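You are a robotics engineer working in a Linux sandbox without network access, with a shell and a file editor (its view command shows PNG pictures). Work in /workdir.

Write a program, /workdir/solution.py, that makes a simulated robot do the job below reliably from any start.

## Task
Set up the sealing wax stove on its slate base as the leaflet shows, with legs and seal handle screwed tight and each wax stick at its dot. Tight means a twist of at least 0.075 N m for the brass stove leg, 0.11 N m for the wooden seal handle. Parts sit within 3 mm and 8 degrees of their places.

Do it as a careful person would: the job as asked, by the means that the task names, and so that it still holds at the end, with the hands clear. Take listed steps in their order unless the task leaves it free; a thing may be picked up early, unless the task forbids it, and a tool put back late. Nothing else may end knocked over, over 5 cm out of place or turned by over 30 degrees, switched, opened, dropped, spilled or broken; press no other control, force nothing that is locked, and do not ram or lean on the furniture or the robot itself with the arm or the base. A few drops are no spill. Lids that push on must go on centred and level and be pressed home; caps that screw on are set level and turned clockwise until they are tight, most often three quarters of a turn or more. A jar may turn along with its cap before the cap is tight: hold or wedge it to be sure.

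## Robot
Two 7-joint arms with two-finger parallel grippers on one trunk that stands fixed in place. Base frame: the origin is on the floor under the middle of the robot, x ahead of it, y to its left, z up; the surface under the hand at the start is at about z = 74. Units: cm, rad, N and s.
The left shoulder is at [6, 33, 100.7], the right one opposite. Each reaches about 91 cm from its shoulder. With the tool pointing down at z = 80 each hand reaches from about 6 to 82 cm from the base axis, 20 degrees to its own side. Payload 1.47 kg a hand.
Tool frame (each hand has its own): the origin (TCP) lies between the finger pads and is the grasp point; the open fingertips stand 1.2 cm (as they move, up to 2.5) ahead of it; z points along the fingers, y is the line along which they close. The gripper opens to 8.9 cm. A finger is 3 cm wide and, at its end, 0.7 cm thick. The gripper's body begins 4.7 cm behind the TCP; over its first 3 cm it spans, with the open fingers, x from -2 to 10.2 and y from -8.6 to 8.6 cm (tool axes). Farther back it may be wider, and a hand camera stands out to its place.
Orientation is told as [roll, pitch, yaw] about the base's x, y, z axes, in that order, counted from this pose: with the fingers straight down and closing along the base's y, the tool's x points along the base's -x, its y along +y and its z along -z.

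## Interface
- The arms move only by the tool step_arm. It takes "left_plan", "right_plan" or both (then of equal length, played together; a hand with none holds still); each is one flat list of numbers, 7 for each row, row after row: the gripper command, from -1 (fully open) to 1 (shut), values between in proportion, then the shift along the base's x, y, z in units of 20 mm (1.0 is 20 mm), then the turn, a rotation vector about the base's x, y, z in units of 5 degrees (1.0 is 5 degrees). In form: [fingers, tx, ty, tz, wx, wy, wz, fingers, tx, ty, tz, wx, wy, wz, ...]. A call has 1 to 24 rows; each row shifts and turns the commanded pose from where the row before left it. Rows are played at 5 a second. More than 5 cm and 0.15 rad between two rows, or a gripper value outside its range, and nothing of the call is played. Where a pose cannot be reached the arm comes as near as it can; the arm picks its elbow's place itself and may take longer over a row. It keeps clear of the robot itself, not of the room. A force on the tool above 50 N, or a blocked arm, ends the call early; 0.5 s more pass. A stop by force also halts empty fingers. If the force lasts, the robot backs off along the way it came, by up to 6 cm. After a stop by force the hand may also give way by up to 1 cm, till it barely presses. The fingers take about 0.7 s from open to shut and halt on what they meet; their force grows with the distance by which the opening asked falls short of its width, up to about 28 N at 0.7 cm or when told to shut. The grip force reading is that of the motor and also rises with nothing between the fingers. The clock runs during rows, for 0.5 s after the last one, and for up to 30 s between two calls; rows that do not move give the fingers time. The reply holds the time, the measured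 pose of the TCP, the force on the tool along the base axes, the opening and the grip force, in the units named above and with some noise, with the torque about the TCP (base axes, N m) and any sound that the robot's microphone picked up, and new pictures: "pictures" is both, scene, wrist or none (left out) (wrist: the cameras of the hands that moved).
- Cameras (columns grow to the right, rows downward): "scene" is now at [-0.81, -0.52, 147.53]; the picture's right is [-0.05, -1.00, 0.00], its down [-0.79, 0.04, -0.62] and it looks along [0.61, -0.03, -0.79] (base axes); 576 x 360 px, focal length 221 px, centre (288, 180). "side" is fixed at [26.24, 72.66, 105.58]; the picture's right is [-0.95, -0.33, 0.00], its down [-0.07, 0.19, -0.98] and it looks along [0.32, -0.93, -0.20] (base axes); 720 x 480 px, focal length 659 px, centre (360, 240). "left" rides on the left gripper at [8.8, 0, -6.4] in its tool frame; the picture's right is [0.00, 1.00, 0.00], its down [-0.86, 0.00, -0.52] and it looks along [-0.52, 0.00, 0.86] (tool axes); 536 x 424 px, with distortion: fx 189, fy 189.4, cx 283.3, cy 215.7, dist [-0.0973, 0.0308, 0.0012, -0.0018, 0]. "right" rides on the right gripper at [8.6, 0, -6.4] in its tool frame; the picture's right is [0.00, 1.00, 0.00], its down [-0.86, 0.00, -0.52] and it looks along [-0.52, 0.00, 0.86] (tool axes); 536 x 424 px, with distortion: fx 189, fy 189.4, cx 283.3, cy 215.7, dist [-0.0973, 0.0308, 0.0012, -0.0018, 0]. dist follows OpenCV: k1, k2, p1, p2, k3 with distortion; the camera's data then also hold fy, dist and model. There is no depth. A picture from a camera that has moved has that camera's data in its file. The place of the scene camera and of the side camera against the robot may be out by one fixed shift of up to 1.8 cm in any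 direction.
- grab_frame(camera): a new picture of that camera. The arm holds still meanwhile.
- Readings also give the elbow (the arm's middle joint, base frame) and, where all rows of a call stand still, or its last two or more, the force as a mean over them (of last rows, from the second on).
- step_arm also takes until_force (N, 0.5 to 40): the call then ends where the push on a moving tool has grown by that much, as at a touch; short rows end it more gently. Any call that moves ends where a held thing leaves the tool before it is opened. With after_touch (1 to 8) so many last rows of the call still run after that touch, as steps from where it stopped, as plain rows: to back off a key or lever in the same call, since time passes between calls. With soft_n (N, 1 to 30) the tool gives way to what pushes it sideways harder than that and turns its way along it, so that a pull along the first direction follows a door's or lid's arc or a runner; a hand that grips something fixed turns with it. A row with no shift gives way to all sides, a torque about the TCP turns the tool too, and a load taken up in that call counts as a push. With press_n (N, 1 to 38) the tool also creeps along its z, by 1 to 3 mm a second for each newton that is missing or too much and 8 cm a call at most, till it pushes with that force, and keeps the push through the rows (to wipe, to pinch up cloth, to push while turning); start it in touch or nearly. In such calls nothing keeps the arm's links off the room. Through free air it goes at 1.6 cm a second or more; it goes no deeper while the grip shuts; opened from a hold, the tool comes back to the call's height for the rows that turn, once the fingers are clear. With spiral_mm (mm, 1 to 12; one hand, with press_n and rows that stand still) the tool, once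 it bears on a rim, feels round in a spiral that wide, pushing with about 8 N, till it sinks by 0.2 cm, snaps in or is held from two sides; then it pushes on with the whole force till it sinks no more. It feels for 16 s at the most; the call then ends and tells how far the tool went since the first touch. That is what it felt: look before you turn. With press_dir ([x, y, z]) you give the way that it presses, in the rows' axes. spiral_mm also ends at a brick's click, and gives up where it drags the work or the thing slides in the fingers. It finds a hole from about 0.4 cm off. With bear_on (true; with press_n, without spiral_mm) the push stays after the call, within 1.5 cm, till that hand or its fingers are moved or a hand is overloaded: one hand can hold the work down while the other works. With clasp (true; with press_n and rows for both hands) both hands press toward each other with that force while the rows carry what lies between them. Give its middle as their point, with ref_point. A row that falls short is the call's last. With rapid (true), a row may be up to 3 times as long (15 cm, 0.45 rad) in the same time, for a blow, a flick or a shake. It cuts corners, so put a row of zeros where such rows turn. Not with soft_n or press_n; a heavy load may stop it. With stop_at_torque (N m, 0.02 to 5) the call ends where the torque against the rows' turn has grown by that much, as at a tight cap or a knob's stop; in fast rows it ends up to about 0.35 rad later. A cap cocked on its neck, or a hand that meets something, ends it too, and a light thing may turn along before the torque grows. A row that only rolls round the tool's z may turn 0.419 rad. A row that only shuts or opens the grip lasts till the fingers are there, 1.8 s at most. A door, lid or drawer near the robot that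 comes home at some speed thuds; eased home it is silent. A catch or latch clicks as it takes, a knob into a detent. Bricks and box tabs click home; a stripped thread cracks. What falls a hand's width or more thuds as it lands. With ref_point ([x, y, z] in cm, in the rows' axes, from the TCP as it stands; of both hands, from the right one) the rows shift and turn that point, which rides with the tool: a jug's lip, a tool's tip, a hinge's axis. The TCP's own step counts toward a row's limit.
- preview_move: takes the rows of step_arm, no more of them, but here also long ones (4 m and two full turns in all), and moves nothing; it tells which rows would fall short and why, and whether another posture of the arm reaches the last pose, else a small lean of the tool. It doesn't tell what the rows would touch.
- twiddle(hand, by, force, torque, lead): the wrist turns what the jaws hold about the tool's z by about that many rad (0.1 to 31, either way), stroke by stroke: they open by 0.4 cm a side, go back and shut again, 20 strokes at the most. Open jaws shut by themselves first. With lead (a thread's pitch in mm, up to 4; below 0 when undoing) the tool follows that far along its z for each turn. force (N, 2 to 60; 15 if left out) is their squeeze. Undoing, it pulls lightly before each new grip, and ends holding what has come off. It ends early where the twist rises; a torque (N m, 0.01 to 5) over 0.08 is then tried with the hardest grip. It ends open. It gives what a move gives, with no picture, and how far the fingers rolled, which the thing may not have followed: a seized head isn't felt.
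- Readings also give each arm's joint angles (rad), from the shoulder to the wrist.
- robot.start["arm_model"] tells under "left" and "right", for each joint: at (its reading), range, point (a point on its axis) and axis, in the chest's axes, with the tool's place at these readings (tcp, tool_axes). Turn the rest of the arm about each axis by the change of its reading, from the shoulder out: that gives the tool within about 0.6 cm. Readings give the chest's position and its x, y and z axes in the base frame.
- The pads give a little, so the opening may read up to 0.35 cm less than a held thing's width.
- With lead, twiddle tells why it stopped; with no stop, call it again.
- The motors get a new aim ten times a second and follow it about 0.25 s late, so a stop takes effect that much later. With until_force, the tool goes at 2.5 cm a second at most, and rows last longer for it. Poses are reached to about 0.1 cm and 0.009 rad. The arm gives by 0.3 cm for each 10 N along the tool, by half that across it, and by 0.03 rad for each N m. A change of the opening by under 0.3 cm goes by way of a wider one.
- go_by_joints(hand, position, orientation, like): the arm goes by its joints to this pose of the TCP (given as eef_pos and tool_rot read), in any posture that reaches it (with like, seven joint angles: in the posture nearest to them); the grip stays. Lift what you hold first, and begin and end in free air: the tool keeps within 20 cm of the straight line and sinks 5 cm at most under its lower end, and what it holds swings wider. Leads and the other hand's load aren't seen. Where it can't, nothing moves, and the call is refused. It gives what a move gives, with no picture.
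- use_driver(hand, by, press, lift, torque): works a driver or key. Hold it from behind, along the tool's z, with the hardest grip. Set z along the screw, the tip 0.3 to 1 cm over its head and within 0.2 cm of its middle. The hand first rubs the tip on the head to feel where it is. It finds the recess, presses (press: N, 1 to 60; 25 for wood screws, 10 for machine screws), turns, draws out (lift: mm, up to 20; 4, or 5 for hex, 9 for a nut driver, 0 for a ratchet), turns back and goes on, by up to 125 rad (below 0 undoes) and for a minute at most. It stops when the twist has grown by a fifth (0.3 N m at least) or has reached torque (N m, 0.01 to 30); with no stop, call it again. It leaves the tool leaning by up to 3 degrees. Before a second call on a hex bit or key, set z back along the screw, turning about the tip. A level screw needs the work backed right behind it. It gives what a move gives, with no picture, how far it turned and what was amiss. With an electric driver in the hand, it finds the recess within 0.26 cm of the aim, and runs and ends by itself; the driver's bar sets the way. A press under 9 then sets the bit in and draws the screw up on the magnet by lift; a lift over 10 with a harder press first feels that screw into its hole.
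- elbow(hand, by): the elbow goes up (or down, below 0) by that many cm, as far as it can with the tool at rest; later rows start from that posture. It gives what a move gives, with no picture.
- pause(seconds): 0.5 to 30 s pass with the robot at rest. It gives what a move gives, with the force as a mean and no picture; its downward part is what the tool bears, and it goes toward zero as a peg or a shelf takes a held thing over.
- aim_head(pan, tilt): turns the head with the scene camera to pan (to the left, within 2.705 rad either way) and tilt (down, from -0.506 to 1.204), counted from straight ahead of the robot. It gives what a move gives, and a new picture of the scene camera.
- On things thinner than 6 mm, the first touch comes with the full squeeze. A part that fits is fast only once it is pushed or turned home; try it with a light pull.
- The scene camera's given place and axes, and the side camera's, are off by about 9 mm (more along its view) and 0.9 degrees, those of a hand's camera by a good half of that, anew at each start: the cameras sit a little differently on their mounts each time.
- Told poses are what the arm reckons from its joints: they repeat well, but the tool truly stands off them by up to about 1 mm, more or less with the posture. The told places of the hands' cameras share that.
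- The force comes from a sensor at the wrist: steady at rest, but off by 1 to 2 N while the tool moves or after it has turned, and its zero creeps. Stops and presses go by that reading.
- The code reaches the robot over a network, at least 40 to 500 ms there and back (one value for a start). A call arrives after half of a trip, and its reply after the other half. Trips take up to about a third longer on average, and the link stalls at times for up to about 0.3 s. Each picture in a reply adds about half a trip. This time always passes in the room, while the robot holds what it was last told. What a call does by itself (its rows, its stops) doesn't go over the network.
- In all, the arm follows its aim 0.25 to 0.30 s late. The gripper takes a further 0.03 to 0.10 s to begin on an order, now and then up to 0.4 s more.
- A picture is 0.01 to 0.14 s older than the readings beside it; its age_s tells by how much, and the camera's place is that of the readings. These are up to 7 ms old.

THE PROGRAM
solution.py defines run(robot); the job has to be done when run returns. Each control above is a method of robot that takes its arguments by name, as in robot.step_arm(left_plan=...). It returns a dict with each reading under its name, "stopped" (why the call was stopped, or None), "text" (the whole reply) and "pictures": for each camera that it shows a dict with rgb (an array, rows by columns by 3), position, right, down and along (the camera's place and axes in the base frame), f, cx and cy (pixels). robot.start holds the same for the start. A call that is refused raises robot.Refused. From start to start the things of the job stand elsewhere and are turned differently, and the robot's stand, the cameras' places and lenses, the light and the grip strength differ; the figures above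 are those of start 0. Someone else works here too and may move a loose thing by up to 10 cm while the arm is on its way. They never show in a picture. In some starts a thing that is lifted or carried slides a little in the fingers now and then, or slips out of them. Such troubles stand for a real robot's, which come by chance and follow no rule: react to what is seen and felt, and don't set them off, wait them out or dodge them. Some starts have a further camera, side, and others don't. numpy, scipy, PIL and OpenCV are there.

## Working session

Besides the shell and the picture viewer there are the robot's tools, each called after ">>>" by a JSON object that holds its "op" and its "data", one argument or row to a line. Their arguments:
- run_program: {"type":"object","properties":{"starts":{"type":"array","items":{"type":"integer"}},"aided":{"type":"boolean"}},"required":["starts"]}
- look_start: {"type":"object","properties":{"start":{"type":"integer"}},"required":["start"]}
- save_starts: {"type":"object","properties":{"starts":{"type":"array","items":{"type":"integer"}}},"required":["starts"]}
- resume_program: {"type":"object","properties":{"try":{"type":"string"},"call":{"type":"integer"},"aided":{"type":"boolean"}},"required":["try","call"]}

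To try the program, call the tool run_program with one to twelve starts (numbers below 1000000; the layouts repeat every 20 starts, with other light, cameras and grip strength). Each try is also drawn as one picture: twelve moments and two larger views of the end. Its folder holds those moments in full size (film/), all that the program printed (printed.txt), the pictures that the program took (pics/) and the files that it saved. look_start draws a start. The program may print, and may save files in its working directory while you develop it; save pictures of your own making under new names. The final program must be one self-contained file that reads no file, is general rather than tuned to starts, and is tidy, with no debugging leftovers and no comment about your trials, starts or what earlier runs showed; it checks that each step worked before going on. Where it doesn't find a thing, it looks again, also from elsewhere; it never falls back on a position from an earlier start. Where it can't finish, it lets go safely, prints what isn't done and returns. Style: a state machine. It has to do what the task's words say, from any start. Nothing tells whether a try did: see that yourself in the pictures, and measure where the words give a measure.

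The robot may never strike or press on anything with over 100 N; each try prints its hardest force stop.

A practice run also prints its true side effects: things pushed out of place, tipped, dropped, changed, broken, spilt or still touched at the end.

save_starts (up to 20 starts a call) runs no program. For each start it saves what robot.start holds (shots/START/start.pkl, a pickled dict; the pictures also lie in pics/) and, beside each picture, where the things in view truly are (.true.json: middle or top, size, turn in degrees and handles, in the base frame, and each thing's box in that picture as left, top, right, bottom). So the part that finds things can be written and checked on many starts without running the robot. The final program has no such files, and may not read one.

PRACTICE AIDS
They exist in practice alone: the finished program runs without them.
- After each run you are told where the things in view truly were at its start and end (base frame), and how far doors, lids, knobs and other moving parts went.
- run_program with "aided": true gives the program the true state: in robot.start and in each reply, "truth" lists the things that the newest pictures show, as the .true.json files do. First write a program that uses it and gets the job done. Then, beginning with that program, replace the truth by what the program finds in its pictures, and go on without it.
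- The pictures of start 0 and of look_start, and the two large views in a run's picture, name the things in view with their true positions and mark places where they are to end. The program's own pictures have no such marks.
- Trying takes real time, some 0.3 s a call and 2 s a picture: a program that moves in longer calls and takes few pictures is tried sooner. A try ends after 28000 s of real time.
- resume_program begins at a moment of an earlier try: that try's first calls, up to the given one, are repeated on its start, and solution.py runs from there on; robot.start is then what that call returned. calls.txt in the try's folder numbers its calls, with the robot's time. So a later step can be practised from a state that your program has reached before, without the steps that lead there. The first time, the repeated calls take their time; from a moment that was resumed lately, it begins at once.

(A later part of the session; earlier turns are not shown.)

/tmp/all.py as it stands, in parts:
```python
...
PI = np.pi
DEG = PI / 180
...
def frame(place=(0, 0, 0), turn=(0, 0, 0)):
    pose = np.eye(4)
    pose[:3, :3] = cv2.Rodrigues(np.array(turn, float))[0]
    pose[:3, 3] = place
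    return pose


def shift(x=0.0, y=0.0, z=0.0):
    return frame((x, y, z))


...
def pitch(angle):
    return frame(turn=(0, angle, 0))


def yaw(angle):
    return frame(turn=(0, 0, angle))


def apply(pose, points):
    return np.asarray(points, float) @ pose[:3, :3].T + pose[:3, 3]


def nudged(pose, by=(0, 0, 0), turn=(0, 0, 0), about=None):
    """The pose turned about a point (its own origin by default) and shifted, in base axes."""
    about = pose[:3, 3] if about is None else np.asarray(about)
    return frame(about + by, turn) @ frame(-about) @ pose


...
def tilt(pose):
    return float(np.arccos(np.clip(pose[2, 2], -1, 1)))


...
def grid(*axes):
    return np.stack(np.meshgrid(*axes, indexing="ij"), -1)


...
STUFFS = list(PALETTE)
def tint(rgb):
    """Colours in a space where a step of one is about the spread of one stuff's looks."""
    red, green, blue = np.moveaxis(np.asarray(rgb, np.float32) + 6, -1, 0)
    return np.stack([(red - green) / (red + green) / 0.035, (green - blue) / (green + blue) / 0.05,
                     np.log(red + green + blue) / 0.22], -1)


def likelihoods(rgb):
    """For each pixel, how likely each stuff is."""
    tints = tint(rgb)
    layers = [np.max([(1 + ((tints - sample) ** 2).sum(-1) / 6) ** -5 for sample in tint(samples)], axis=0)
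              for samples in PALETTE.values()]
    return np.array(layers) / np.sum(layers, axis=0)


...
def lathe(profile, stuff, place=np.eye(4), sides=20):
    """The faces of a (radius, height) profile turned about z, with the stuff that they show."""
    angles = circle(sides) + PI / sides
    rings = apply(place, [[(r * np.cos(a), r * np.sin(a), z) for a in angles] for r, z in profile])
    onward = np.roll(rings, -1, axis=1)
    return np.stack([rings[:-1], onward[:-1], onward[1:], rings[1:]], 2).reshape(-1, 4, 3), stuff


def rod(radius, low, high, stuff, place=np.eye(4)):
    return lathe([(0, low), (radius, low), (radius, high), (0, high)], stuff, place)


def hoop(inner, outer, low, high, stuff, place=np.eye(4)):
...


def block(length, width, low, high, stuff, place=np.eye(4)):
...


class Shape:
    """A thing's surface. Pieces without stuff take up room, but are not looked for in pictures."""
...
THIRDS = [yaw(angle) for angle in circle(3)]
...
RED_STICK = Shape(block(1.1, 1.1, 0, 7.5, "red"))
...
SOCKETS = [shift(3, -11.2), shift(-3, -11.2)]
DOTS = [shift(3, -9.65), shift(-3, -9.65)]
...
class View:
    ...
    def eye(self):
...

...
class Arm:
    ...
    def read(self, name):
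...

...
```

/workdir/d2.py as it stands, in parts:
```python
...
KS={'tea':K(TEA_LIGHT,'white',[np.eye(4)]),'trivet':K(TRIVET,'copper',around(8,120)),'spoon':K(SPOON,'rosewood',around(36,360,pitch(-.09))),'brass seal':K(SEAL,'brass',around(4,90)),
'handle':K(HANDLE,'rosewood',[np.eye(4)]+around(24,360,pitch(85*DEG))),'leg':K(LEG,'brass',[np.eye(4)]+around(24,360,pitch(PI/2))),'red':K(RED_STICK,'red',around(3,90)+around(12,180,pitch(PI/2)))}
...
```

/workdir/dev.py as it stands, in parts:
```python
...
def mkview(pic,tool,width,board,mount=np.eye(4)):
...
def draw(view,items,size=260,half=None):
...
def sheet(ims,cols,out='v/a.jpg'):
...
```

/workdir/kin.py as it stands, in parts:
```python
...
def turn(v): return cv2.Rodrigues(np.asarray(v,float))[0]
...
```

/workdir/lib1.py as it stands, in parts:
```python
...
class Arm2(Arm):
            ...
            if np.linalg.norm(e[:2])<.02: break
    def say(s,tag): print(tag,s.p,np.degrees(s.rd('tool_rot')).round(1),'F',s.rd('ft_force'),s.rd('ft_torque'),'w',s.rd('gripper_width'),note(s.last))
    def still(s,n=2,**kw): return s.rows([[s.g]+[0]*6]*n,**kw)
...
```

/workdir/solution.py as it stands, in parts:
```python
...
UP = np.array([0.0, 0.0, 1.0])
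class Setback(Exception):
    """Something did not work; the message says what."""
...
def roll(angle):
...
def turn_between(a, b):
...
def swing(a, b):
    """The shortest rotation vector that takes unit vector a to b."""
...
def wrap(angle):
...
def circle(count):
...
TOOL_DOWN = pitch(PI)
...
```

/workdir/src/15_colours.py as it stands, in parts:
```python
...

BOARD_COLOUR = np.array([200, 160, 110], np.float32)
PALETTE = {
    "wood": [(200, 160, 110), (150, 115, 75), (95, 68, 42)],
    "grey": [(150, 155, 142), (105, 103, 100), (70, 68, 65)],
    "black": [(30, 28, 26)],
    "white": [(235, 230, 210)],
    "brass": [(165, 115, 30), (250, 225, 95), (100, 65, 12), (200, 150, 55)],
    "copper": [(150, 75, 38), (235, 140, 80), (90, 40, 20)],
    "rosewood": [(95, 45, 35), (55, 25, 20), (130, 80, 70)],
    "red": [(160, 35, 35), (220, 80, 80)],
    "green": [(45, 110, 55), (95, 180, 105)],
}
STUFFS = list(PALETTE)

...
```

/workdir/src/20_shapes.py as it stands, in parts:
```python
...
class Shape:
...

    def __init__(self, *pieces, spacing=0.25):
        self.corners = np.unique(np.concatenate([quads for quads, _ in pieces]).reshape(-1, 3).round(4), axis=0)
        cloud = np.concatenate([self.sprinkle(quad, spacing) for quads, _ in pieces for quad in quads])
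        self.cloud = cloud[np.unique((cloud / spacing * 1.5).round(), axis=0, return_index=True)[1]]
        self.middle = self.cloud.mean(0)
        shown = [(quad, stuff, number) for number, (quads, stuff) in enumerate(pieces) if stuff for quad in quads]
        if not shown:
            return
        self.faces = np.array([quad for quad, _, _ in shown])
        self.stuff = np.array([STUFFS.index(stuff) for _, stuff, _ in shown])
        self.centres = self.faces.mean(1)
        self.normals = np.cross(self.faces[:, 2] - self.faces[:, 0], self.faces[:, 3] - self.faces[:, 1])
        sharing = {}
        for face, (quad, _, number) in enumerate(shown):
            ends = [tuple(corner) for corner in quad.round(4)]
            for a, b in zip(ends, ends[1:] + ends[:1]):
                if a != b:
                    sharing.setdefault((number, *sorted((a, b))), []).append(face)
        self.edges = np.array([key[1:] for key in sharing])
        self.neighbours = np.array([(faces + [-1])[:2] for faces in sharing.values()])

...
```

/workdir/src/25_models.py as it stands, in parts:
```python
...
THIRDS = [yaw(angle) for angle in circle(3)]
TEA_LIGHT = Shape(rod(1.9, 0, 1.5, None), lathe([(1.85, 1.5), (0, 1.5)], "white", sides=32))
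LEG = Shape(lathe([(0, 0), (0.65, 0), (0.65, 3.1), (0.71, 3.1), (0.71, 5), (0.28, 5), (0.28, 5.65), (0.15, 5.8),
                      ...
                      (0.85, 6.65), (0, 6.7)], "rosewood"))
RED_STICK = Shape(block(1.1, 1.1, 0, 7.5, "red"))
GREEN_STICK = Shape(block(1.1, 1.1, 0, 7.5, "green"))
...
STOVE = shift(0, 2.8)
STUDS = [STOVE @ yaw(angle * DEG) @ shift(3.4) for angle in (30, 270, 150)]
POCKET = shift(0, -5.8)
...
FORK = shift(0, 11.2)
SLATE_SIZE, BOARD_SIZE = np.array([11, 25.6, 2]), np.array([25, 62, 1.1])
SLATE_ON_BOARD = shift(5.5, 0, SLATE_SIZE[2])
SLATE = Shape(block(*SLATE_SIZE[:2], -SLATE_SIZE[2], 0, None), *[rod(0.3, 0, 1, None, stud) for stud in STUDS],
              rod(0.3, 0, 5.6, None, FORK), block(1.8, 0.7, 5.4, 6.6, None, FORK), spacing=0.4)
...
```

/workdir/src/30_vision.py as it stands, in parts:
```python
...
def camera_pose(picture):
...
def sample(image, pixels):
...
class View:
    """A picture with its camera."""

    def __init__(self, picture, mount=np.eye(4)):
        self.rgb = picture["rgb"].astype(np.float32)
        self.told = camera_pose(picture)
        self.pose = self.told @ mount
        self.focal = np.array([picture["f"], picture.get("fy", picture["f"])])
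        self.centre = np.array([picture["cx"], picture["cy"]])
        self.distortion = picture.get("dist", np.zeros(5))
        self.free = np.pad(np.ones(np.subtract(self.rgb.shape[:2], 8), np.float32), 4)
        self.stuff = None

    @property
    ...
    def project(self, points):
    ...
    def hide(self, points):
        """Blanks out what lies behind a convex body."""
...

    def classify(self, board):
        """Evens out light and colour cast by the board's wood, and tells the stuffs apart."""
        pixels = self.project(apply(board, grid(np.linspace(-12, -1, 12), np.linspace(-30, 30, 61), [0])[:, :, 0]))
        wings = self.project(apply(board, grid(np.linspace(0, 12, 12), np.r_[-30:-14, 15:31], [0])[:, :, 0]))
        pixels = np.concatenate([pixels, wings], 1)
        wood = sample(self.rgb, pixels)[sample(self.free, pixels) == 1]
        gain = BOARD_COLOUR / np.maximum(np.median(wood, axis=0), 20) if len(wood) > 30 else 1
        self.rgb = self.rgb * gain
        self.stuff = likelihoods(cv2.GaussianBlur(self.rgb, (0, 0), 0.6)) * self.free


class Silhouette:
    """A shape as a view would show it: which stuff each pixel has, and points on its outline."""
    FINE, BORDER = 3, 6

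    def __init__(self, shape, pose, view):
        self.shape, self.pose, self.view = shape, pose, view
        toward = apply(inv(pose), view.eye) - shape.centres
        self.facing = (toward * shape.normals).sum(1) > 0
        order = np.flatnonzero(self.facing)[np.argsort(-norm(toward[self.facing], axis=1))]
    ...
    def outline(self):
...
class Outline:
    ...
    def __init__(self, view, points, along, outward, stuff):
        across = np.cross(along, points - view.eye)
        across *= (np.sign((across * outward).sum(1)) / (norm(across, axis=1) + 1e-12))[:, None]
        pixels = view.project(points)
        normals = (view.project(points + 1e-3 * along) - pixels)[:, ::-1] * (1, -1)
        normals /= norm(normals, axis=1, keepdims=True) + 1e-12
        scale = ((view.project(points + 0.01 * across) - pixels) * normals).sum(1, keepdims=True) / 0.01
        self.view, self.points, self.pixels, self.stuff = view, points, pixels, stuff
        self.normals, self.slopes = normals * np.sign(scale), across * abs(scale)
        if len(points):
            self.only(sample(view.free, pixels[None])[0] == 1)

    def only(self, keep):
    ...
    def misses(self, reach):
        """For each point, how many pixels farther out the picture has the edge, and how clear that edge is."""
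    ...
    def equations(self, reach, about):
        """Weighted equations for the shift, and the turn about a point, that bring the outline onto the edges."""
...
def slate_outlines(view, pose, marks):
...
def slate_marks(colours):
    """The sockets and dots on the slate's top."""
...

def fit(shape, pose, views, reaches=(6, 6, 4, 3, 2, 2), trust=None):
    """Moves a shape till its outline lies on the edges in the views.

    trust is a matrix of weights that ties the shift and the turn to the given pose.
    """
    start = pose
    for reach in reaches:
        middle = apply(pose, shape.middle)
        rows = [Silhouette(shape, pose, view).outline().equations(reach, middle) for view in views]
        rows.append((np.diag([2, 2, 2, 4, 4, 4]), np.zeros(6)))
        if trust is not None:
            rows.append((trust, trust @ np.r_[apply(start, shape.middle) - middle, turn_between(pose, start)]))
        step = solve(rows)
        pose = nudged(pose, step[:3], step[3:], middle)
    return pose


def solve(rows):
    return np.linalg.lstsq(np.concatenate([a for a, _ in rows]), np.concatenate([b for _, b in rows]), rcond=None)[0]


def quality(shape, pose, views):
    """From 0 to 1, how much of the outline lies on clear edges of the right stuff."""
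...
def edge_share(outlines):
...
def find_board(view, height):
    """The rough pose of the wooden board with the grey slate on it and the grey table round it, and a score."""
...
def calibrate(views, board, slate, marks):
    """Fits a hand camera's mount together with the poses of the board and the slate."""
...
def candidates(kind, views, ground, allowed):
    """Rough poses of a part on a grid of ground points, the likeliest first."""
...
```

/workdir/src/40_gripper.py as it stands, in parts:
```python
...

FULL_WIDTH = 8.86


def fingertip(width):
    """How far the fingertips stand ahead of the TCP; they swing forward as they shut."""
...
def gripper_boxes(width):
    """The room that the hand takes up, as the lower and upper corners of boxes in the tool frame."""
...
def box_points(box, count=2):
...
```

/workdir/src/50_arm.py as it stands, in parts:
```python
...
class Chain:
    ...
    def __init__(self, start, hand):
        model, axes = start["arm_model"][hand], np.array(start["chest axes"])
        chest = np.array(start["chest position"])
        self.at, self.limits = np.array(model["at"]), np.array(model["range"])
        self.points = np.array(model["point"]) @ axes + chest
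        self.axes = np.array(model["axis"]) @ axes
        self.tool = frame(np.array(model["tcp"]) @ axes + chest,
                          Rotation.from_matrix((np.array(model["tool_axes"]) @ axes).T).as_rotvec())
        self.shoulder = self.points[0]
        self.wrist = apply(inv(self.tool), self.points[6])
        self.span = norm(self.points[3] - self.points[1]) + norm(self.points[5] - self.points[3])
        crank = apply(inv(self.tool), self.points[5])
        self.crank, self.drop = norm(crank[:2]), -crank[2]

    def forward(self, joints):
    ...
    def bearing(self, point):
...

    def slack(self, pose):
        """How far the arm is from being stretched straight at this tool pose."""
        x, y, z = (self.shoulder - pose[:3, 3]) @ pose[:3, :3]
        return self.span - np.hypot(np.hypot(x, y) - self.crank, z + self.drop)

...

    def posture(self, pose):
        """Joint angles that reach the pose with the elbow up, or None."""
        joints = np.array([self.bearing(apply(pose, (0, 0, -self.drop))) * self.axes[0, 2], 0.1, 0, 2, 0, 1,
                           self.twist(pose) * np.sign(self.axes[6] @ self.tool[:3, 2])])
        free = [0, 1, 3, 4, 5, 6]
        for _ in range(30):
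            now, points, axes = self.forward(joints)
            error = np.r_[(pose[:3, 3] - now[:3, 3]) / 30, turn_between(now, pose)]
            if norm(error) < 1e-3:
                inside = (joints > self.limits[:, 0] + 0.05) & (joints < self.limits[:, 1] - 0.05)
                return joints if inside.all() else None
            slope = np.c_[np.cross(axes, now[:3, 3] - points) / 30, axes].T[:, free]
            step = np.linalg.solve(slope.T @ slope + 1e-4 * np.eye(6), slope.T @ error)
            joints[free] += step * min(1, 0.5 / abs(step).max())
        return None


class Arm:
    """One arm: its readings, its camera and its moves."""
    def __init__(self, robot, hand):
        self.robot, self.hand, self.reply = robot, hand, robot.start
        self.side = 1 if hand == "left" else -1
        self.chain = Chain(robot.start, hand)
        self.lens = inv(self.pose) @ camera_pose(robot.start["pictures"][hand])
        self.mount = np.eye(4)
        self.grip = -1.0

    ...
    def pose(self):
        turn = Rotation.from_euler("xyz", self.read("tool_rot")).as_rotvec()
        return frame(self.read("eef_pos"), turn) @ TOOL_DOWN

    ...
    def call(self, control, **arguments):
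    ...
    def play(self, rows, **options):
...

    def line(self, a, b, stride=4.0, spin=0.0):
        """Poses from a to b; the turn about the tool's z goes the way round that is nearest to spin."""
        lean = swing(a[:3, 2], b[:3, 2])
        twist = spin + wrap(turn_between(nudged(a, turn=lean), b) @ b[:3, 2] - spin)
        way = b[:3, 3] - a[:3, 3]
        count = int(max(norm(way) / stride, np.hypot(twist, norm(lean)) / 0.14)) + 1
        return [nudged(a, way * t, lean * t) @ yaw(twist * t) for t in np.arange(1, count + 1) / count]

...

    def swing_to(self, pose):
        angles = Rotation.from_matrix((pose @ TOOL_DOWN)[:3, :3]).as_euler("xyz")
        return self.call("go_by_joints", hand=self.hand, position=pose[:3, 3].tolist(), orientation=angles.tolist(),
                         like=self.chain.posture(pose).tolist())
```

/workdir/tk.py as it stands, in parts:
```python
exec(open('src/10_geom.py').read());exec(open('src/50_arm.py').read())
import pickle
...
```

View /workdir/v/a.jpg

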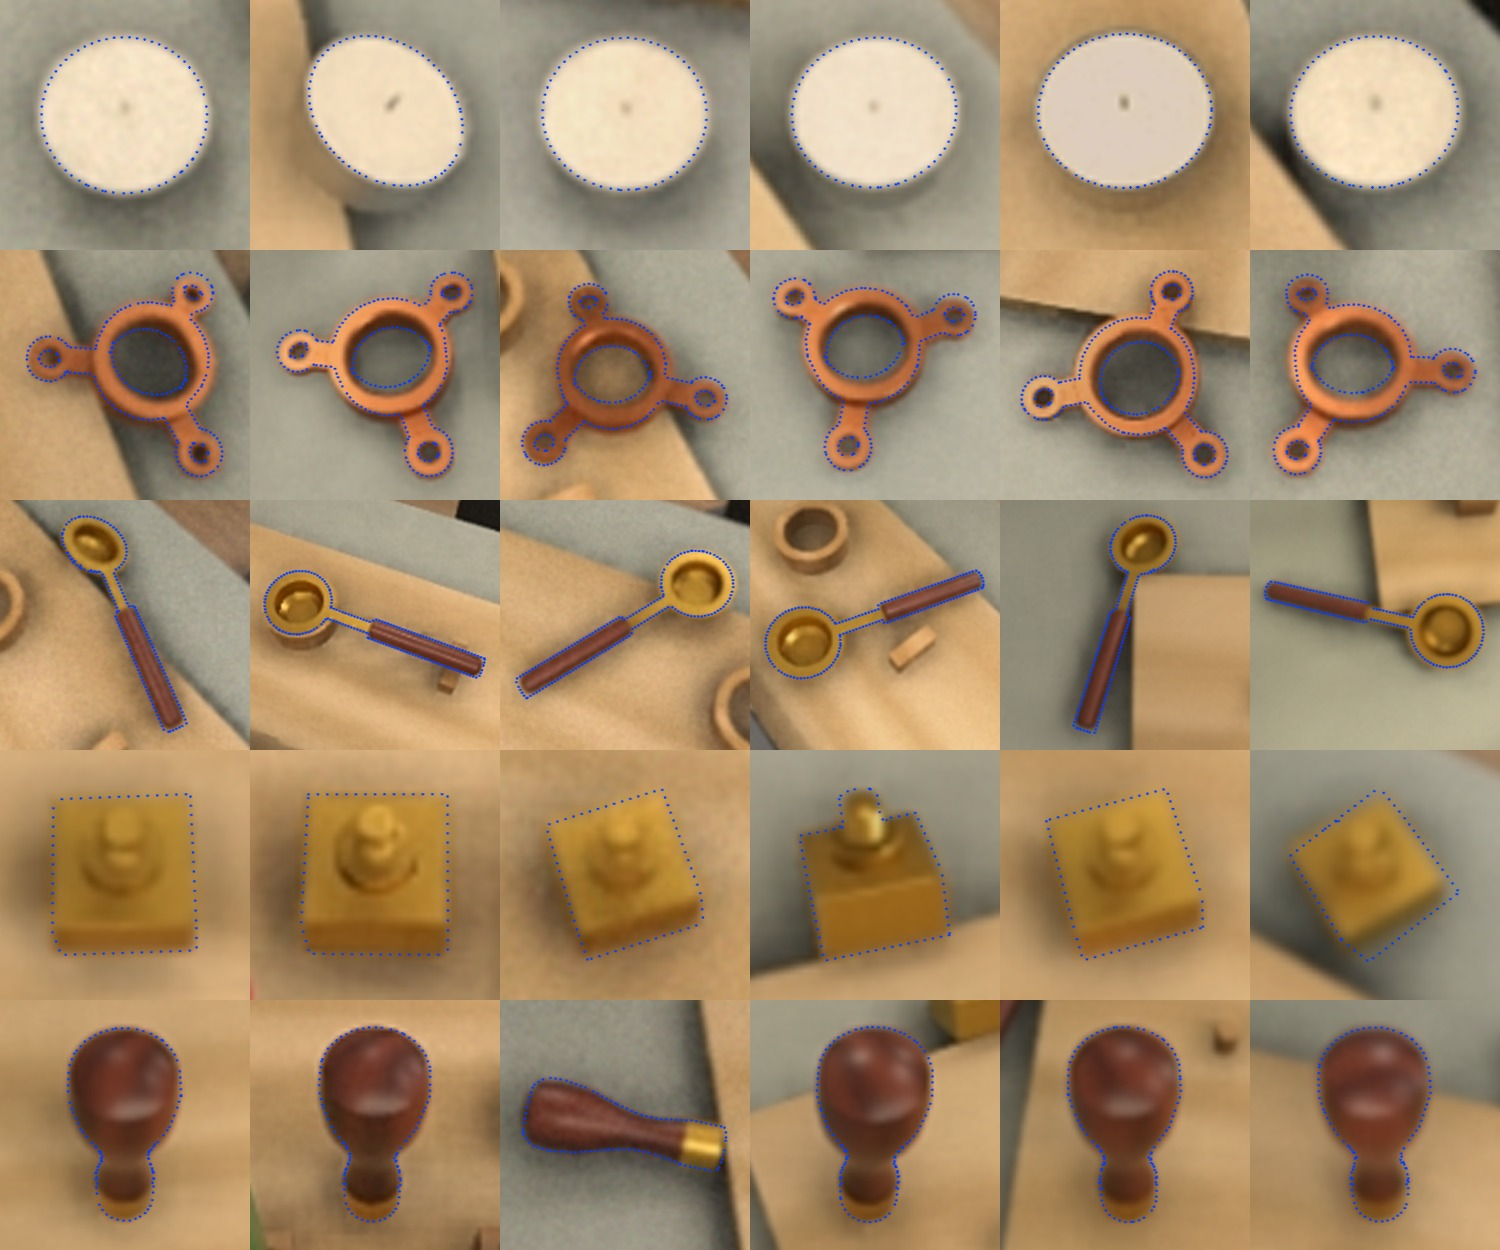

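```bash
cd /workdir; cat > d3.py <<'E'
from dev import *
from scipy.optimize import least_squares
from d2 import KS
cal=pickle.load(open('cal007.pkl','rb'));res=pickle.load(open('fit007.pkl','rb'))
inst={}
for s in (20,27,28,31,32,37):
    D=pickle.load(open(f'runs/007_start{s}/data.pkl','rb'))
    for s2,n,P,idx,_ in res:
        if s2==s: inst.setdefault(n,[]).append([P,[mkview(D[i][4],D[i][2],D[i][3],cal[s,D[i][1]][1],cal[s,D[i][1]][0]) for i in idx],cal[s,D[idx[0]][1]][1][2,3]])
Shape.sprinkle=staticmethod(lambda q,s:q)
def triv(p): return Shape(hoop(p[0],p[1],0,1.2,'copper'),*[hoop(p[2],p[3],p[4],p[5],'copper',t@shift(p[6])) for t in THIRDS],*[block(1.1,p[7],p[4],p[5],'copper',t@shift(2.35)) for t in THIRDS])
HZ=[1.2,1.8,2.4,3.1,3.8,4.5,5.2,5.8,6.35]
def hand(p): return Shape(rod(p[0],0,1.2,'brass'),lathe([(0,1.2),*zip(p[1:10],HZ),(p[10],6.65),(0,6.7)],'rosewood'))
def spoon(p): return Shape(lathe([(0,0),(.9,0),(1.3,.4),(1.3,p[0]-.15),(p[1],p[0]-.15),(p[1],p[0]),(0,p[0])],'brass'),block(2.6,p[2],p[0]-.15,p[0],'brass',shift(-2.95)),rod(p[3],p[4],p[5],'rosewood',shift(z=p[6])@pitch(-PI/2)))
def seal(p): return Shape(block(p[0],p[0],0,p[1],'brass'),lathe([(0,1.4),(.65,1.4),(.65,1.8),(.36,1.8),(.36,2.6),(0,2.6)],'brass'))
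def leg(p): return Shape(lathe([(0,0),(p[0],0),(p[0],p[1]),(p[2],p[1]),(p[2],p[3]),(p[4],p[3]),(p[4],5.65),(.15,5.8),(0,5.8)],'brass'))
def tea(p): return Shape(lathe([(p[0],p[1]),(0,p[1])],'white',sides=32))
for n,mk,p0 in (('trivet',triv,[1.45,2.0,.35,.75,.4,.7,3.4,.8]),('handle',hand,[.78,.76,.66,.6,.64,.8,1.0,1.17,1.23,1.17,.85]),('spoon',spoon,[1.25,1.75,.55,.5,4.05,9.65,1.15]),('brass seal',seal,[2.4,1.4]),('leg',leg,[.65,3.1,.71,5,.28]),('tea',tea,[1.85,1.5])):
    p=np.array(p0);I=[]
    for P,vs,zb in inst[n]:
        if n=='spoon': I.append([P,vs,[0,1,2,3,4,5]])
        elif tilt(P)<8*DEG:
            z=zb if P[2,3]>zb-.4 else zb-1.1
            I.append([shift(P[0,3],P[1,3],z)@yaw(np.arctan2(P[1,0],P[0,0])),vs,[0,1,5]])
        elif n=='handle': I.append([P,vs,[0,1,2,3,4,5]])
    for reach in (4,4,3,3,2,2,2):
        sh=mk(p);alt=[mk(p+.02*e) for e in np.eye(len(p))];A=[];b=[];N=len(p)+6*len(I)
        for k,(P,vs,fr) in enumerate(I):
            for v in vs:
                o=Silhouette(sh,P,v).outline();m,c=o.misses(reach);w=c/np.sqrt(1+(m/(.25*reach))**2)
                J=np.zeros((len(m),N));E,_=o.equations(reach,P[:3,3]);J[:,len(p)+6*k+np.array(fr)]=E[:,fr]
                for j,a in enumerate(alt):
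                    o2=Silhouette(a,P,v).outline();d,i=cKDTree(o2.pixels).query(o.pixels)
                    J[:,j]=np.clip(((o2.pixels[i]-o.pixels)*(o.normals+o2.normals[i])/2).sum(1)/.02,-25,25)*(d<1.2)*w
                A.append(J);b.append(m*w)
        A.append(np.eye(N)*3);b.append(np.r_[3*(p0-p),np.zeros(N-len(p))])
        x=np.linalg.lstsq(np.vstack(A),np.concatenate(b),rcond=None)[0];p+=x[:len(p)]
        for k,i in enumerate(I): y=x[len(p)+6*k:][:6];i[0]=nudged(i[0],y[:3],y[3:])
    print(n,p,np.array([quality(mk(p),P,vs) for P,vs,_ in I]),np.array([tilt(P)/DEG for P,_,_ in I]))
    inst[n]=[(mk(p),P,vs) for P,vs,_ in I]
inst['red']=[(RED_STICK,P,vs) for P,vs,_ in inst['red']]
from scipy.cluster.vq import kmeans2
px={}
for n,I in inst.items():
    for sh,P,vs in I:
        for v in vs:
            S=Silhouette(sh,P,v);L=S.labels[1::3,1::3]
            for l in np.unique(L[L>0]):
                y,x=np.nonzero(cv2.erode((L==l).astype(np.uint8),np.ones((3,3))))
                if len(x): px.setdefault(STUFFS[l-1],[]).append(sample(v.rgb,(np.c_[x,y]+S.corner)[None])[0])
for s in (20,27,28,31,32,37):
    D=pickle.load(open(f'runs/007_start{s}/data.pkl','rb'))
    for tag,c,T,w,p,tr in D[1:]:
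        m,b,sl=cal[s,c];v=mkview(p,T,w,b,m)
        for n,P in(('wood',apply(b,grid(np.arange(-12,-1,1.),np.arange(-30,30,1.),[0]))),('table',apply(b,grid(np.arange(-14,16,1.),np.r_[-40:-32,33:41],[-1.1]))),('slate',apply(sl,grid(np.arange(-5,5,1.),np.arange(-8,12,1.),[0]))),('reddot',apply(sl@DOTS[0],[[0,0,0]])),('greendot',apply(sl@DOTS[1],[[0,0,0]])),('hole',apply(sl@SOCKETS[1],[[0,0,0]])),('green',apply(b,grid([6],[-25],[3,4,5,6,7,7.5])))):
            q=v.project(P.reshape(1,-1,3));px.setdefault(n,[]).append(sample(v.rgb,q)[(sample(v.free,q)==1)&(norm(P.reshape(1,-1,3)-v.eye,axis=2)<35)])
for n,P in px.items():
    P=np.concatenate(P);c,l=kmeans2(tint(P).astype(float),5 if len(P)>500 else 2,seed=0,minit='++')
    print(n,len(P),[(tuple(P[l==k].mean(0).astype(int).tolist()),round(float((l==k).mean()),2)) for k in range(len(c))],likelihoods(P).mean(1))
E
python3 d3.py
```

```text
trivet [1.57 2.09 0.35 0.74 0.35 0.5  3.4  0.98] [0.87 0.88 0.83 0.88] [0. 0. 0. 0.]
handle [0.75 0.79 0.66 0.6  0.65 0.87 1.12 1.19 1.2  1.14 0.6 ] [0.6  0.59 0.84 0.64 0.62 0.61] [ 0.    0.   85.18  0.    0.    0.  ]
spoon [1.25 1.86 0.57 0.49 4.12 9.53 1.17] [0.92 0.92 0.96 0.97 0.89 0.95] [29.57  0.21  5.28  5.17 16.51 37.79]
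brass seal [2.3  1.47] [0.96 0.94 0.92 0.97] [0. 0. 0. 0.]
leg [0.65 3.17 0.75 4.93 0.33] [0.9  0.96 0.93 0.96 0.9  0.93] [0. 0. 0. 0. 0. 0.]
tea [1.88 1.4 ] [0.97 0.97 0.93 0.94 0.97] [0. 0. 0. 0. 0.]
white 7038 [((241, 224, 196), 0.24), ((219, 202, 183), 0.23), ((227, 206, 173), 0.12), ((245, 224, 191), 0.3), ((208, 195, 180), 0.11)] [0.02 0.1  0.   0.88 0.   0.   0.   0.   0.  ]
copper 5442 [((199, 129, 82), 0.14), ((115, 55, 23), 0.08), ((102, 57, 30), 0.09), ((206, 122, 72), 0.33), ((163, 91, 51), 0.36)] [0.06 0.   0.   0.   0.   0.92 0.02 0.   0.  ]
brass 17049 [((205, 157, 66), 0.26), ((98, 54, 2), 0.06), ((140, 93, 28), 0.28), ((159, 114, 42), 0.32), ((118, 74, 14), 0.09)] [0.02 0.   0.   0.   0.98 0.01 0.   0.   0.  ]
rosewood 12620 [((109, 63, 49), 0.28), ((122, 80, 66), 0.2), ((91, 58, 37), 0.11), ((94, 49, 35), 0.27), ((75, 42, 25), 0.14)] [0.18 0.   0.   0.   0.   0.08 0.74 0.   0.  ]
red 6201 [((115, 39, 26), 0.32), ((138, 95, 60), 0.08), ((196, 78, 72), 0.19), ((163, 49, 40), 0.3), ((118, 52, 33), 0.1)] [0.07 0.   0.   0.   0.   0.21 0.18 0.54 0.  ]
wood 38551 [((205, 166, 116), 0.78), ((106, 68, 42), 0.04), ((152, 107, 37), 0.01), ((168, 132, 87), 0.16), ((210, 196, 171), 0.0)] [0.96 0.   0.   0.   0.02 0.01 0.01 0.   0.  ]
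table 13037 [((175, 170, 151), 0.45), ((149, 144, 124), 0.52), ((186, 122, 77), 0.01), ((91, 79, 66), 0.01), ((98, 56, 38), 0.01)] [0.02 0.74 0.   0.23 0.   0.01 0.01 0.   0.  ]
slate 16514 [((76, 72, 69), 0.07), ((105, 100, 96), 0.9), ((120, 83, 31), 0.01), ((79, 63, 40), 0.01), ((26, 25, 24), 0.01)] [0.01 0.97 0.01 0.01 0.01 0.   0.   0.   0.  ]
reddot 88 [((206, 70, 68), 0.52), ((203, 82, 78), 0.48)] [0.   0.   0.   0.   0.   0.   0.02 0.98 0.  ]
greendot 95 [((86, 151, 87), 0.64), ((104, 153, 99), 0.36)] [0.   0.04 0.   0.01 0.   0.   0.   0.   0.96]
hole 95 [((6, 6, 6), 0.4), ((21, 20, 20), 0.6)] [0.   0.01 0.99 0.   0.   0.   0.   0.   0.  ]
green 339 [((67, 102, 53), 0.48), ((76, 134, 74), 0.52)] [0.01 0.02 0.   0.   0.01 0.   0.   0.   0.96]
```

```bash
cd /workdir; python3 - <<'E'
s=open('src/15_colours.py').read()
i=s.index('PALETTE = {');j=s.index('STUFFS =')
s=s[:i]+'''PALETTE = {
    "wood": [(205, 166, 116), (160, 125, 82), (115, 88, 56)],
    "grey": [(178, 173, 153), (140, 136, 118), (105, 100, 96), (72, 68, 65)],
    "black": [(30, 28, 26), (10, 10, 10)],
    "white": [(243, 224, 195), (215, 200, 182)],
    "brass": [(150, 103, 34), (205, 157, 66), (250, 215, 90), (110, 68, 10), (100, 70, 28)],
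    "copper": [(163, 91, 51), (205, 124, 75), (245, 160, 100), (110, 56, 26)],
    "rosewood": [(109, 63, 49), (122, 80, 66), (92, 53, 36), (65, 37, 24)],
    "red": [(115, 39, 26), (163, 49, 40), (200, 76, 72)],
    "green": [(55, 90, 46), (76, 134, 74), (100, 165, 100)],
}
'''+s[j:]
open('src/15_colours.py','w').write(s)
s=open('src/25_models.py').read()
i=s.index('TEA_LIGHT =');j=s.index('RED_STICK =')
s=s[:i]+'''TEA_LIGHT = Shape(rod(1.9, 0, 1.5, None), lathe([(1.88, 1.46), (0, 1.46)], "white", sides=32))
LEG = Shape(lathe([(0, 0), (0.65, 0), (0.65, 3.15), (0.74, 3.15), (0.74, 4.95), (0.3, 4.95), (0.3, 5.65), (0.15, 5.8),
                   (0, 5.8)], "brass"))
TRIVET = Shape(hoop(1.57, 2.1, 0, 1.2, "copper"),
               *[hoop(0.35, 0.74, 0.32, 0.56, "copper", third @ shift(3.4)) for third in THIRDS],
               *[block(1.0, 0.98, 0.32, 0.56, "copper", third @ shift(2.45)) for third in THIRDS])
SPOON = Shape(lathe([(0, 0), (0.9, 0), (1.3, 0.4), (1.3, 1.1), (1.84, 1.1), (1.84, 1.25), (0, 1.25)], "brass"),
              block(2.6, 0.57, 1.1, 1.25, "brass", shift(-2.95)),
              rod(0.5, 4.12, 9.55, "rosewood", shift(z=1.17) @ pitch(-PI / 2)))
SEAL = Shape(block(2.34, 2.34, 0, 1.42, "brass"),
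             lathe([(0, 1.4), (0.65, 1.4), (0.65, 1.8), (0.36, 1.8), (0.36, 2.6), (0, 2.6)], "brass"))
HANDLE = Shape(rod(0.76, 0, 1.2, "brass"),
               lathe([(0, 1.2), (0.78, 1.2), (0.66, 1.8), (0.6, 2.4), (0.65, 3.1), (0.87, 3.8), (1.12, 4.5),
                      (1.2, 5.2), (1.21, 5.8), (1.14, 6.35), (0.62, 6.65), (0, 6.7)], "rosewood"))
'''+s[j:]
s=s.rstrip()+'''
FITTINGS = Shape(hoop(1.4, 2.0, 0, 1.6, None, shift(-7.5, -4)), block(2, 0.6, 0, 1.2, None, shift(-7.5, 4)),
                 rod(0.35, 0, 0.8, None, shift(-6.5, -24)),
                 *[block(1.8, 1.8, 0, 1.4, None, shift(6, y)) for y in (-18, -25)],
                 *[rod(0.3, 0, 0.8, None, shift(8.5, y)) for y in (17.5, 22.5, 27.5)])
LEAFLET = Shape(block(0.3, 42, 0, 30, None, shift(17.5, 0, -1.1) @ pitch(28 * DEG)), spacing=0.8)


'''
open('src/25_models.py','w').write(s)
E
cat > d4.py <<'E'
from dev import *
exec(open('src/25_models.py').read().replace('None',"'wood'"))
cal=pickle.load(open('cal007.pkl','rb'));s=37
D=pickle.load(open(f'runs/007_start{s}/data.pkl','rb'))
V=[(mkview(p,T,w,cal[s,c][1],cal[s,c][0]),cal[s,c]) for tag,c,T,w,p,tr in D[1:]]
ims=[]
FK=Shape(rod(0.3, 0, 5.6, 'brass', FORK), block(1.8, 0.7, 5.4, 6.6, 'brass', FORK),*[rod(0.3, 0, 1,'brass', stud) for stud in STUDS])
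for sh,k,pt,half in ((FITTINGS,1,(-7.5,-4,.8),3),(FITTINGS,1,(-7.5,4,.6),2),(FITTINGS,1,(-6.5,-24,.4),3),(FITTINGS,1,(6,-18,.6),2),(FK,2,(0,11.2,5.8),2),(FK,2,(0,2.8,.5),4.5),(LEAFLET,1,(22,0,7),20)):
    def d(vc):
        P=apply(vc[1][k],pt);return norm(P-vc[0].eye)+1e3*(sample(vc[0].free,vc[0].project(P)[None,None])[0,0]<1)
    for v,c in sorted(V,key=d)[:3]:
        P=apply(c[k],pt);ims.append(draw(v,[(Shape(rod(.01,0,.01,'red')),frame(P)),(sh,c[k])],230,half*200/norm(P-v.eye)))
sheet([ims[3*j+i] for i in range(3) for j in range(7)],7)
E
python3 d4.py
```

```text
(no output)
```

View /workdir/v/a.jpg

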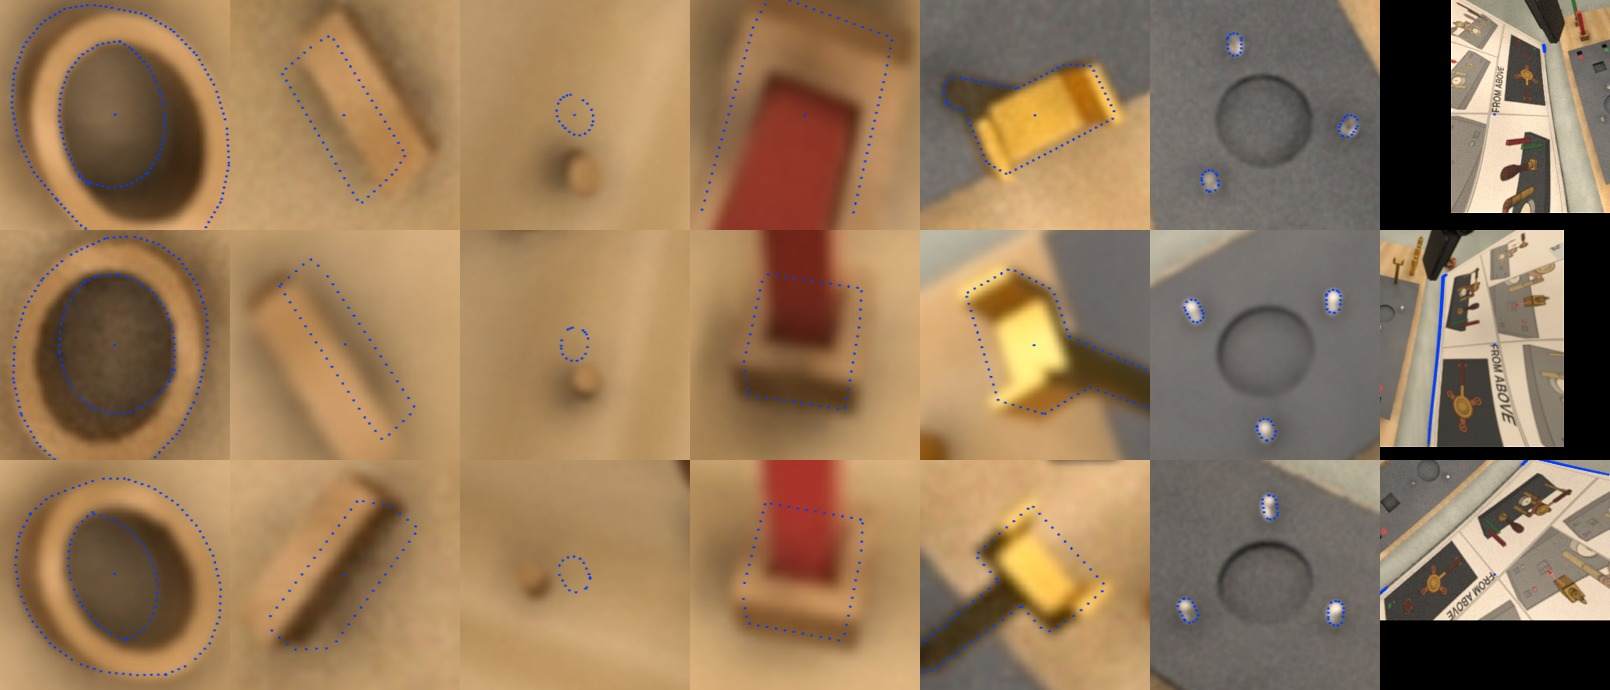

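```bash
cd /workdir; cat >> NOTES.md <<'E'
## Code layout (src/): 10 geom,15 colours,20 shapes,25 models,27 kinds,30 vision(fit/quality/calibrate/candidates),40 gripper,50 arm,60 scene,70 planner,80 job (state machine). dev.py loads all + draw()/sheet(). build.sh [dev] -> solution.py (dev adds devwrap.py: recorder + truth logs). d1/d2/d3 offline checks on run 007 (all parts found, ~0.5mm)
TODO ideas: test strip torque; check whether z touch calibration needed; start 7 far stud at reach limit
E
python3 - <<'E'
s=open('src/25_models.py').read()
i=s.index('SLATE = Shape')
s=s[:i]+'''SLATE = Shape(block(*SLATE_SIZE[:2], -SLATE_SIZE[2], 0, None), spacing=0.4)
SLATE_FITTINGS = Shape(*[rod(0.3, 0, 1, None, stud) for stud in STUDS],
                       rod(0.3, 0, 5.3, None, FORK), block(1.9, 0.8, 5.2, 6.6, None, FORK))
BOARD = Shape(block(*BOARD_SIZE[:2], -BOARD_SIZE[2], 0, None), spacing=0.4)
BOARD_FITTINGS = Shape(hoop(1.4, 1.9, 0, 1.6, None, shift(-7.5, -4)), block(2, 0.6, 0, 1.2, None, shift(-7.5, 4.4)),
                       rod(0.35, 0, 0.8, None, shift(-6, -25)),
                       *[block(1.9, 1.9, 0, 1.5, None, shift(6, y)) for y in (-18, -25)],
                       *[rod(0.28, 0, 0.8, None, shift(8.5, y)) for y in (17.5, 22.5, 27.5)])
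LEAFLET = Shape(block(0.3, 42, 0, 29.3, None, shift(17.5, 0, -BOARD_SIZE[2]) @ pitch(24 * DEG)), spacing=0.7)


'''
s=s.replace('''"white", sides=32))''','''"white", sides=32), turned=True)''').replace('''(0, 5.8)], "brass"))''','''(0, 5.8)], "brass"), turned=True)''').replace('''(0, 6.7)], "rosewood"))''','''(0, 6.7)], "rosewood"), turned=True)''')
open('src/25_models.py','w').write(s)
s=open('src/20_shapes.py').read()
s=s.replace("spacing=0.25):\n","spacing=0.25, turned=False):\n        self.turned = turned\n")
open('src/20_shapes.py','w').write(s)

s=open('src/30_vision.py').read()
s=s.replace("def __init__(self, picture, mount=np.eye(4)):","def __init__(self, picture, mount=np.eye(4), offset=(0, 0, 0)):").replace("self.told = camera_pose(picture)","self.told = nudged(camera_pose(picture), offset)")
s=s.replace("        self.stuff = None\n","        self.nearness = np.zeros_like(self.free)\n        self.stuff = None\n")
i=s.index('    def classify');j=s.index('class Silhouette')
s=s[:i]+'''    def screen(self, cloud, target):
        """Notes how near the surfaces are that could cover a thing at the target."""
        columns, rows = self.project(cloud).round().astype(int).T
        inside = (rows >= 0) & (rows < self.free.shape[0]) & (columns >= 0) & (columns < self.free.shape[1])
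        nearness = np.zeros_like(self.free)
        np.maximum.at(nearness, (rows[inside], columns[inside]), 1 / norm(cloud[inside] - self.eye, axis=1))
        self.nearness = cv2.dilate(nearness, np.ones((int(0.2 * self.focal[0] / norm(target - self.eye)) * 2 + 3,) * 2))

    def shows(self, points):
        points = np.reshape(points, (1, -1, 3))
        pixels = self.project(points).round()
        covered = sample(self.nearness, pixels) * (norm(points - self.eye, axis=2) - 0.6) > 1
        return ((sample(self.free, pixels) == 1) & ~covered)[0]

    def classify(self, board):
        """Evens out light and colour cast by the board and the slate, and tells the stuffs apart."""
        spots = grid(np.linspace(-12, 12, 25), np.linspace(-30, 30, 61), [0])[:, :, 0]
        on_slate = (abs(spots - SLATE_ON_BOARD[:3, 3])[..., :2] < SLATE_SIZE[:2] / 2).all(-1, keepdims=True)
        pixels = self.project(apply(board, spots + on_slate * UP * SLATE_SIZE[2]))
        gains = np.where(on_slate, SLATE_COLOUR, BOARD_COLOUR) / np.maximum(sample(self.rgb, pixels), 10)
        gains = gains[sample(self.free, pixels) == 1]
        if len(gains) > 30:
            self.rgb *= np.median(gains, axis=0)
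        self.stuff = likelihoods(cv2.GaussianBlur(self.rgb, (0, 0), 0.6)) * self.free


'''+s[j:]
s=s.replace("self.only(sample(view.free, pixels[None])[0] == 1)","self.only(view.shows(points))")
i=s.index('def fit(');j=s.index('def solve')
s=s[:i]+'''def fit(shape, pose, views, ties=np.zeros(6), axes=np.eye(3), reaches=(7, 6, 4, 3, 2, 2)):
    """Moves a shape till its outline lies on the edges in the views.

    The ties are weights that keep it from shifting along, and turning about, each of the axes.
    """
    start, trust = pose, np.diag(ties) @ np.kron(np.eye(2), axes.T)
    for reach in reaches:
        middle = apply(pose, shape.middle)
        rows = [Silhouette(shape, pose, view).outline().equations(reach, middle) for view in views]
        rows.append((np.diag([2, 2, 2, 4, 4, 4]), np.zeros(6)))
        rows.append((np.r_[0, 0, 0, pose[:3, 2] * 1000 * shape.turned][None], [0]))
        rows.append((trust, trust @ np.r_[apply(start, shape.middle) - middle, turn_between(pose, start)]))
        step = solve(rows)
        pose = nudged(pose, step[:3], step[3:], middle)
    return pose


def fit_slate(pose, views, marks):
    for reach in (6, 4, 2, 2):
        rows = [outline.equations(reach, pose[:3, 3]) for view in views for outline in slate_outlines(view, pose, marks)]
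        step = solve(rows + [(np.diag([30, 30, 1e5, 1e6, 1e6, 400]), np.zeros(6))])
        pose = nudged(pose, step[:3], step[3:])
    return pose, edge_share([outline for view in views for outline in slate_outlines(view, pose, marks)])


'''+s[j:]
open('src/30_vision.py','w').write(s)
s=open('src/15_colours.py').read()
s=s.replace("BOARD_COLOUR = np.array([200, 160, 110], np.float32)","BOARD_COLOUR, SLATE_COLOUR = (200, 160, 110), (104, 99, 95)")
open('src/15_colours.py','w').write(s)

s=open('src/50_arm.py').read()
s=s.replace("        self.wrist = apply(inv(self.tool), self.points[6])\n","")
i=s.index('    def slack(');j=s.index('    def posture')
s=s[:i]+'''    def shoulder_from(self, poses):
        return np.einsum("...i,...ij->j...", self.shoulder - poses[..., :3, 3], poses[..., :3, :3])

    def slack(self, poses):
        """How far the arm is from being stretched straight at these tool poses."""
        x, y, z = self.shoulder_from(poses)
        return self.span - np.hypot(np.hypot(x, y) - self.crank, z + self.drop)

    def twist(self, poses):
        """About how far the last joint is turned round the tool's z, with the elbow up."""
        x, y, _ = self.shoulder_from(poses)
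        return np.arctan2(y, -x)

'''+s[j:]
s=s.replace("self.twist(pose) * np.sign(self.axes[6] @ self.tool[:3, 2])])","self.twist(pose) * self.sense])").replace("        self.shoulder = self.points[0]\n","        self.shoulder, self.sense = self.points[0], np.sign(self.axes[6] @ self.tool[:3, 2])\n")
s=s.replace("(joints > self.limits[:, 0] + 0.05) & (joints < self.limits[:, 1] - 0.05)\n                return joints if inside.all() else None","(joints > self.limits[:, 0] + 0.1) & (joints < self.limits[:, 1] - 0.1)\n                return joints if inside.all() and abs(joints[4]) < 2 else None")
s=s.replace("        self.mount = np.eye(4)\n","        self.mount, self.offset = np.eye(4), np.zeros(3)\n").replace('''        self.lens = inv(self.pose) @ camera_pose(robot.start["pictures"][hand])\n''',"").replace('frame(self.read("eef_pos"), turn)','frame(self.read("eef_pos") + self.offset, turn)')
i=s.index('    def line(')
s=s[:i]+'''    def follow(self, poses, **options):
        return self.play([np.r_[(b[:3, 3] - a[:3, 3]) / 2, turn_between(a, b) / (5 * DEG)]
                          for a, b in zip([self.pose] + poses, poses)], **options)

    def go(self, poses):
        """Goes through the poses in free air."""
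        stopped = self.follow(poses)
        if stopped:
            raise Setback(stopped)
        if norm(self.pose[:3, 3] - poses[-1][:3, 3]) > 1.5 or norm(turn_between(self.pose, poses[-1])) > 0.1:
            raise Setback(f"the {self.hand} hand fell short")

    def move(self, pose, stride=3.0):
        self.go(line(self.pose, pose, stride))

    def settle(self, pose):
        """Goes to a pose as exactly as the joints allow."""
        self.move(pose, 1.5)
        for _ in range(3):
            error = pose[:3, 3] - self.pose[:3, 3]
            if norm(error[:2]) < 0.05:
                break
            self.move(nudged(self.pose, 0.7 * error, 0.5 * turn_between(self.pose, pose)))

    def feel(self, way, stride=0.15, force=3):
        """Shifts the tool slowly till it meets something; tells whether it did."""
        stopped = self.follow(line(self.pose, nudged(self.pose, way), stride), until_force=force)
        if stopped and "as was asked" not in stopped:
            raise Setback(stopped)
        return bool(stopped)

    def spiral(self, millimetres):
        self.play([np.zeros(6)] * 2, press_n=6, spiral_mm=millimetres)

    def spread(self, width):
        """Sets the opening for the moves to come."""
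        self.grip = float(np.clip(1 - 2 * width / FULL_WIDTH, -1, 1))

    def fingers(self, width):
        self.spread(width)
        return self.play([np.zeros(6)] * 2)

    def swing_to(self, pose, joints):
        angles = Rotation.from_matrix((pose @ TOOL_DOWN)[:3, :3]).as_euler("xyz")
        stopped = self.call("go_by_joints", hand=self.hand, position=(pose[:3, 3] - self.offset).tolist(),
                            orientation=angles.tolist(), like=joints.tolist())
        if stopped:
            raise Setback(stopped)

    def twiddle(self, by, **options):
        """Turns what is between the fingers; tells how far, and whether the twist rose to the torque."""
        self.call("twiddle", hand=self.hand, by=by, force=20, **options)
        self.spread(self.width)
        return abs(self.reply["fingers rolled"]), "rose to the torque" in self.reply["text"]

    def pointing(self, point, height, twist, lean=0.0, back=0.0):
        """A tool pose over a point, leaning toward the shoulder as far as reaching it needs."""
        for angle in np.arange(lean, 50 * DEG, 5 * DEG):
            pose = (frame(point) @ yaw(self.chain.bearing(point)) @ pitch(-angle) @ shift(z=height / np.cos(angle))
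                    @ yaw(PI - twist) @ TOOL_DOWN @ shift(back))
            if self.chain.slack(pose) > 2:
                break
        return pose


def line(a, b, stride, spin=0.0):
    """Poses from a to b; the turn about the tool's z goes the way round that is nearest to spin."""
    lean = swing(a[:3, 2], b[:3, 2])
    twist = spin + wrap(turn_between(nudged(a, turn=lean), b) @ b[:3, 2] - spin)
    way = b[:3, 3] - a[:3, 3]
    count = int(max(norm(way) / stride, np.hypot(twist, norm(lean)) / 0.14)) + 1
    return [nudged(a, way * t, lean * t) @ yaw(twist * t) for t in np.arange(1, count + 1) / count]


'''
open('src/50_arm.py','w').write(s)
E
cat >> src/40_gripper.py <<'E'
def box_corners(boxes):
    return np.concatenate([box_points(box) for box in boxes])


def clearance(tool, boxes, cloud):
    """The gap between the hand and the nearest of the points, up to 3 cm."""
    local = (cloud - tool[:3, 3]) @ tool[:3, :3]
    local = local[((local > boxes[:, 0].min(0) - 3) & (local < boxes[:, 1].max(0) + 3)).all(1)].T
    return float(np.maximum(boxes[:, 0, :, None] - local, local - boxes[:, 1, :, None]).max(1).min(initial=3))


E
cat > src/27_kinds.py <<'E'
# ---------------------------------------------------------------- the parts and their places

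@dataclass(eq=False)
class Kind:
    name: str
    shape: Shape
    stuff: str           # the colour that it is searched by
    rests: list          # the ways in which it may stand or lie
    turns: list          # the turns that leave it as it is
    width: float         # between the fingers
    pinches: list        # where the pads may meet it, in the tool's axes
    depths: tuple        # how far past that point the fingertips may reach
    entry: float         # how far above its seat it begins to go in
    proud: float = 0.0   # how far above its seat it may be when it is let go
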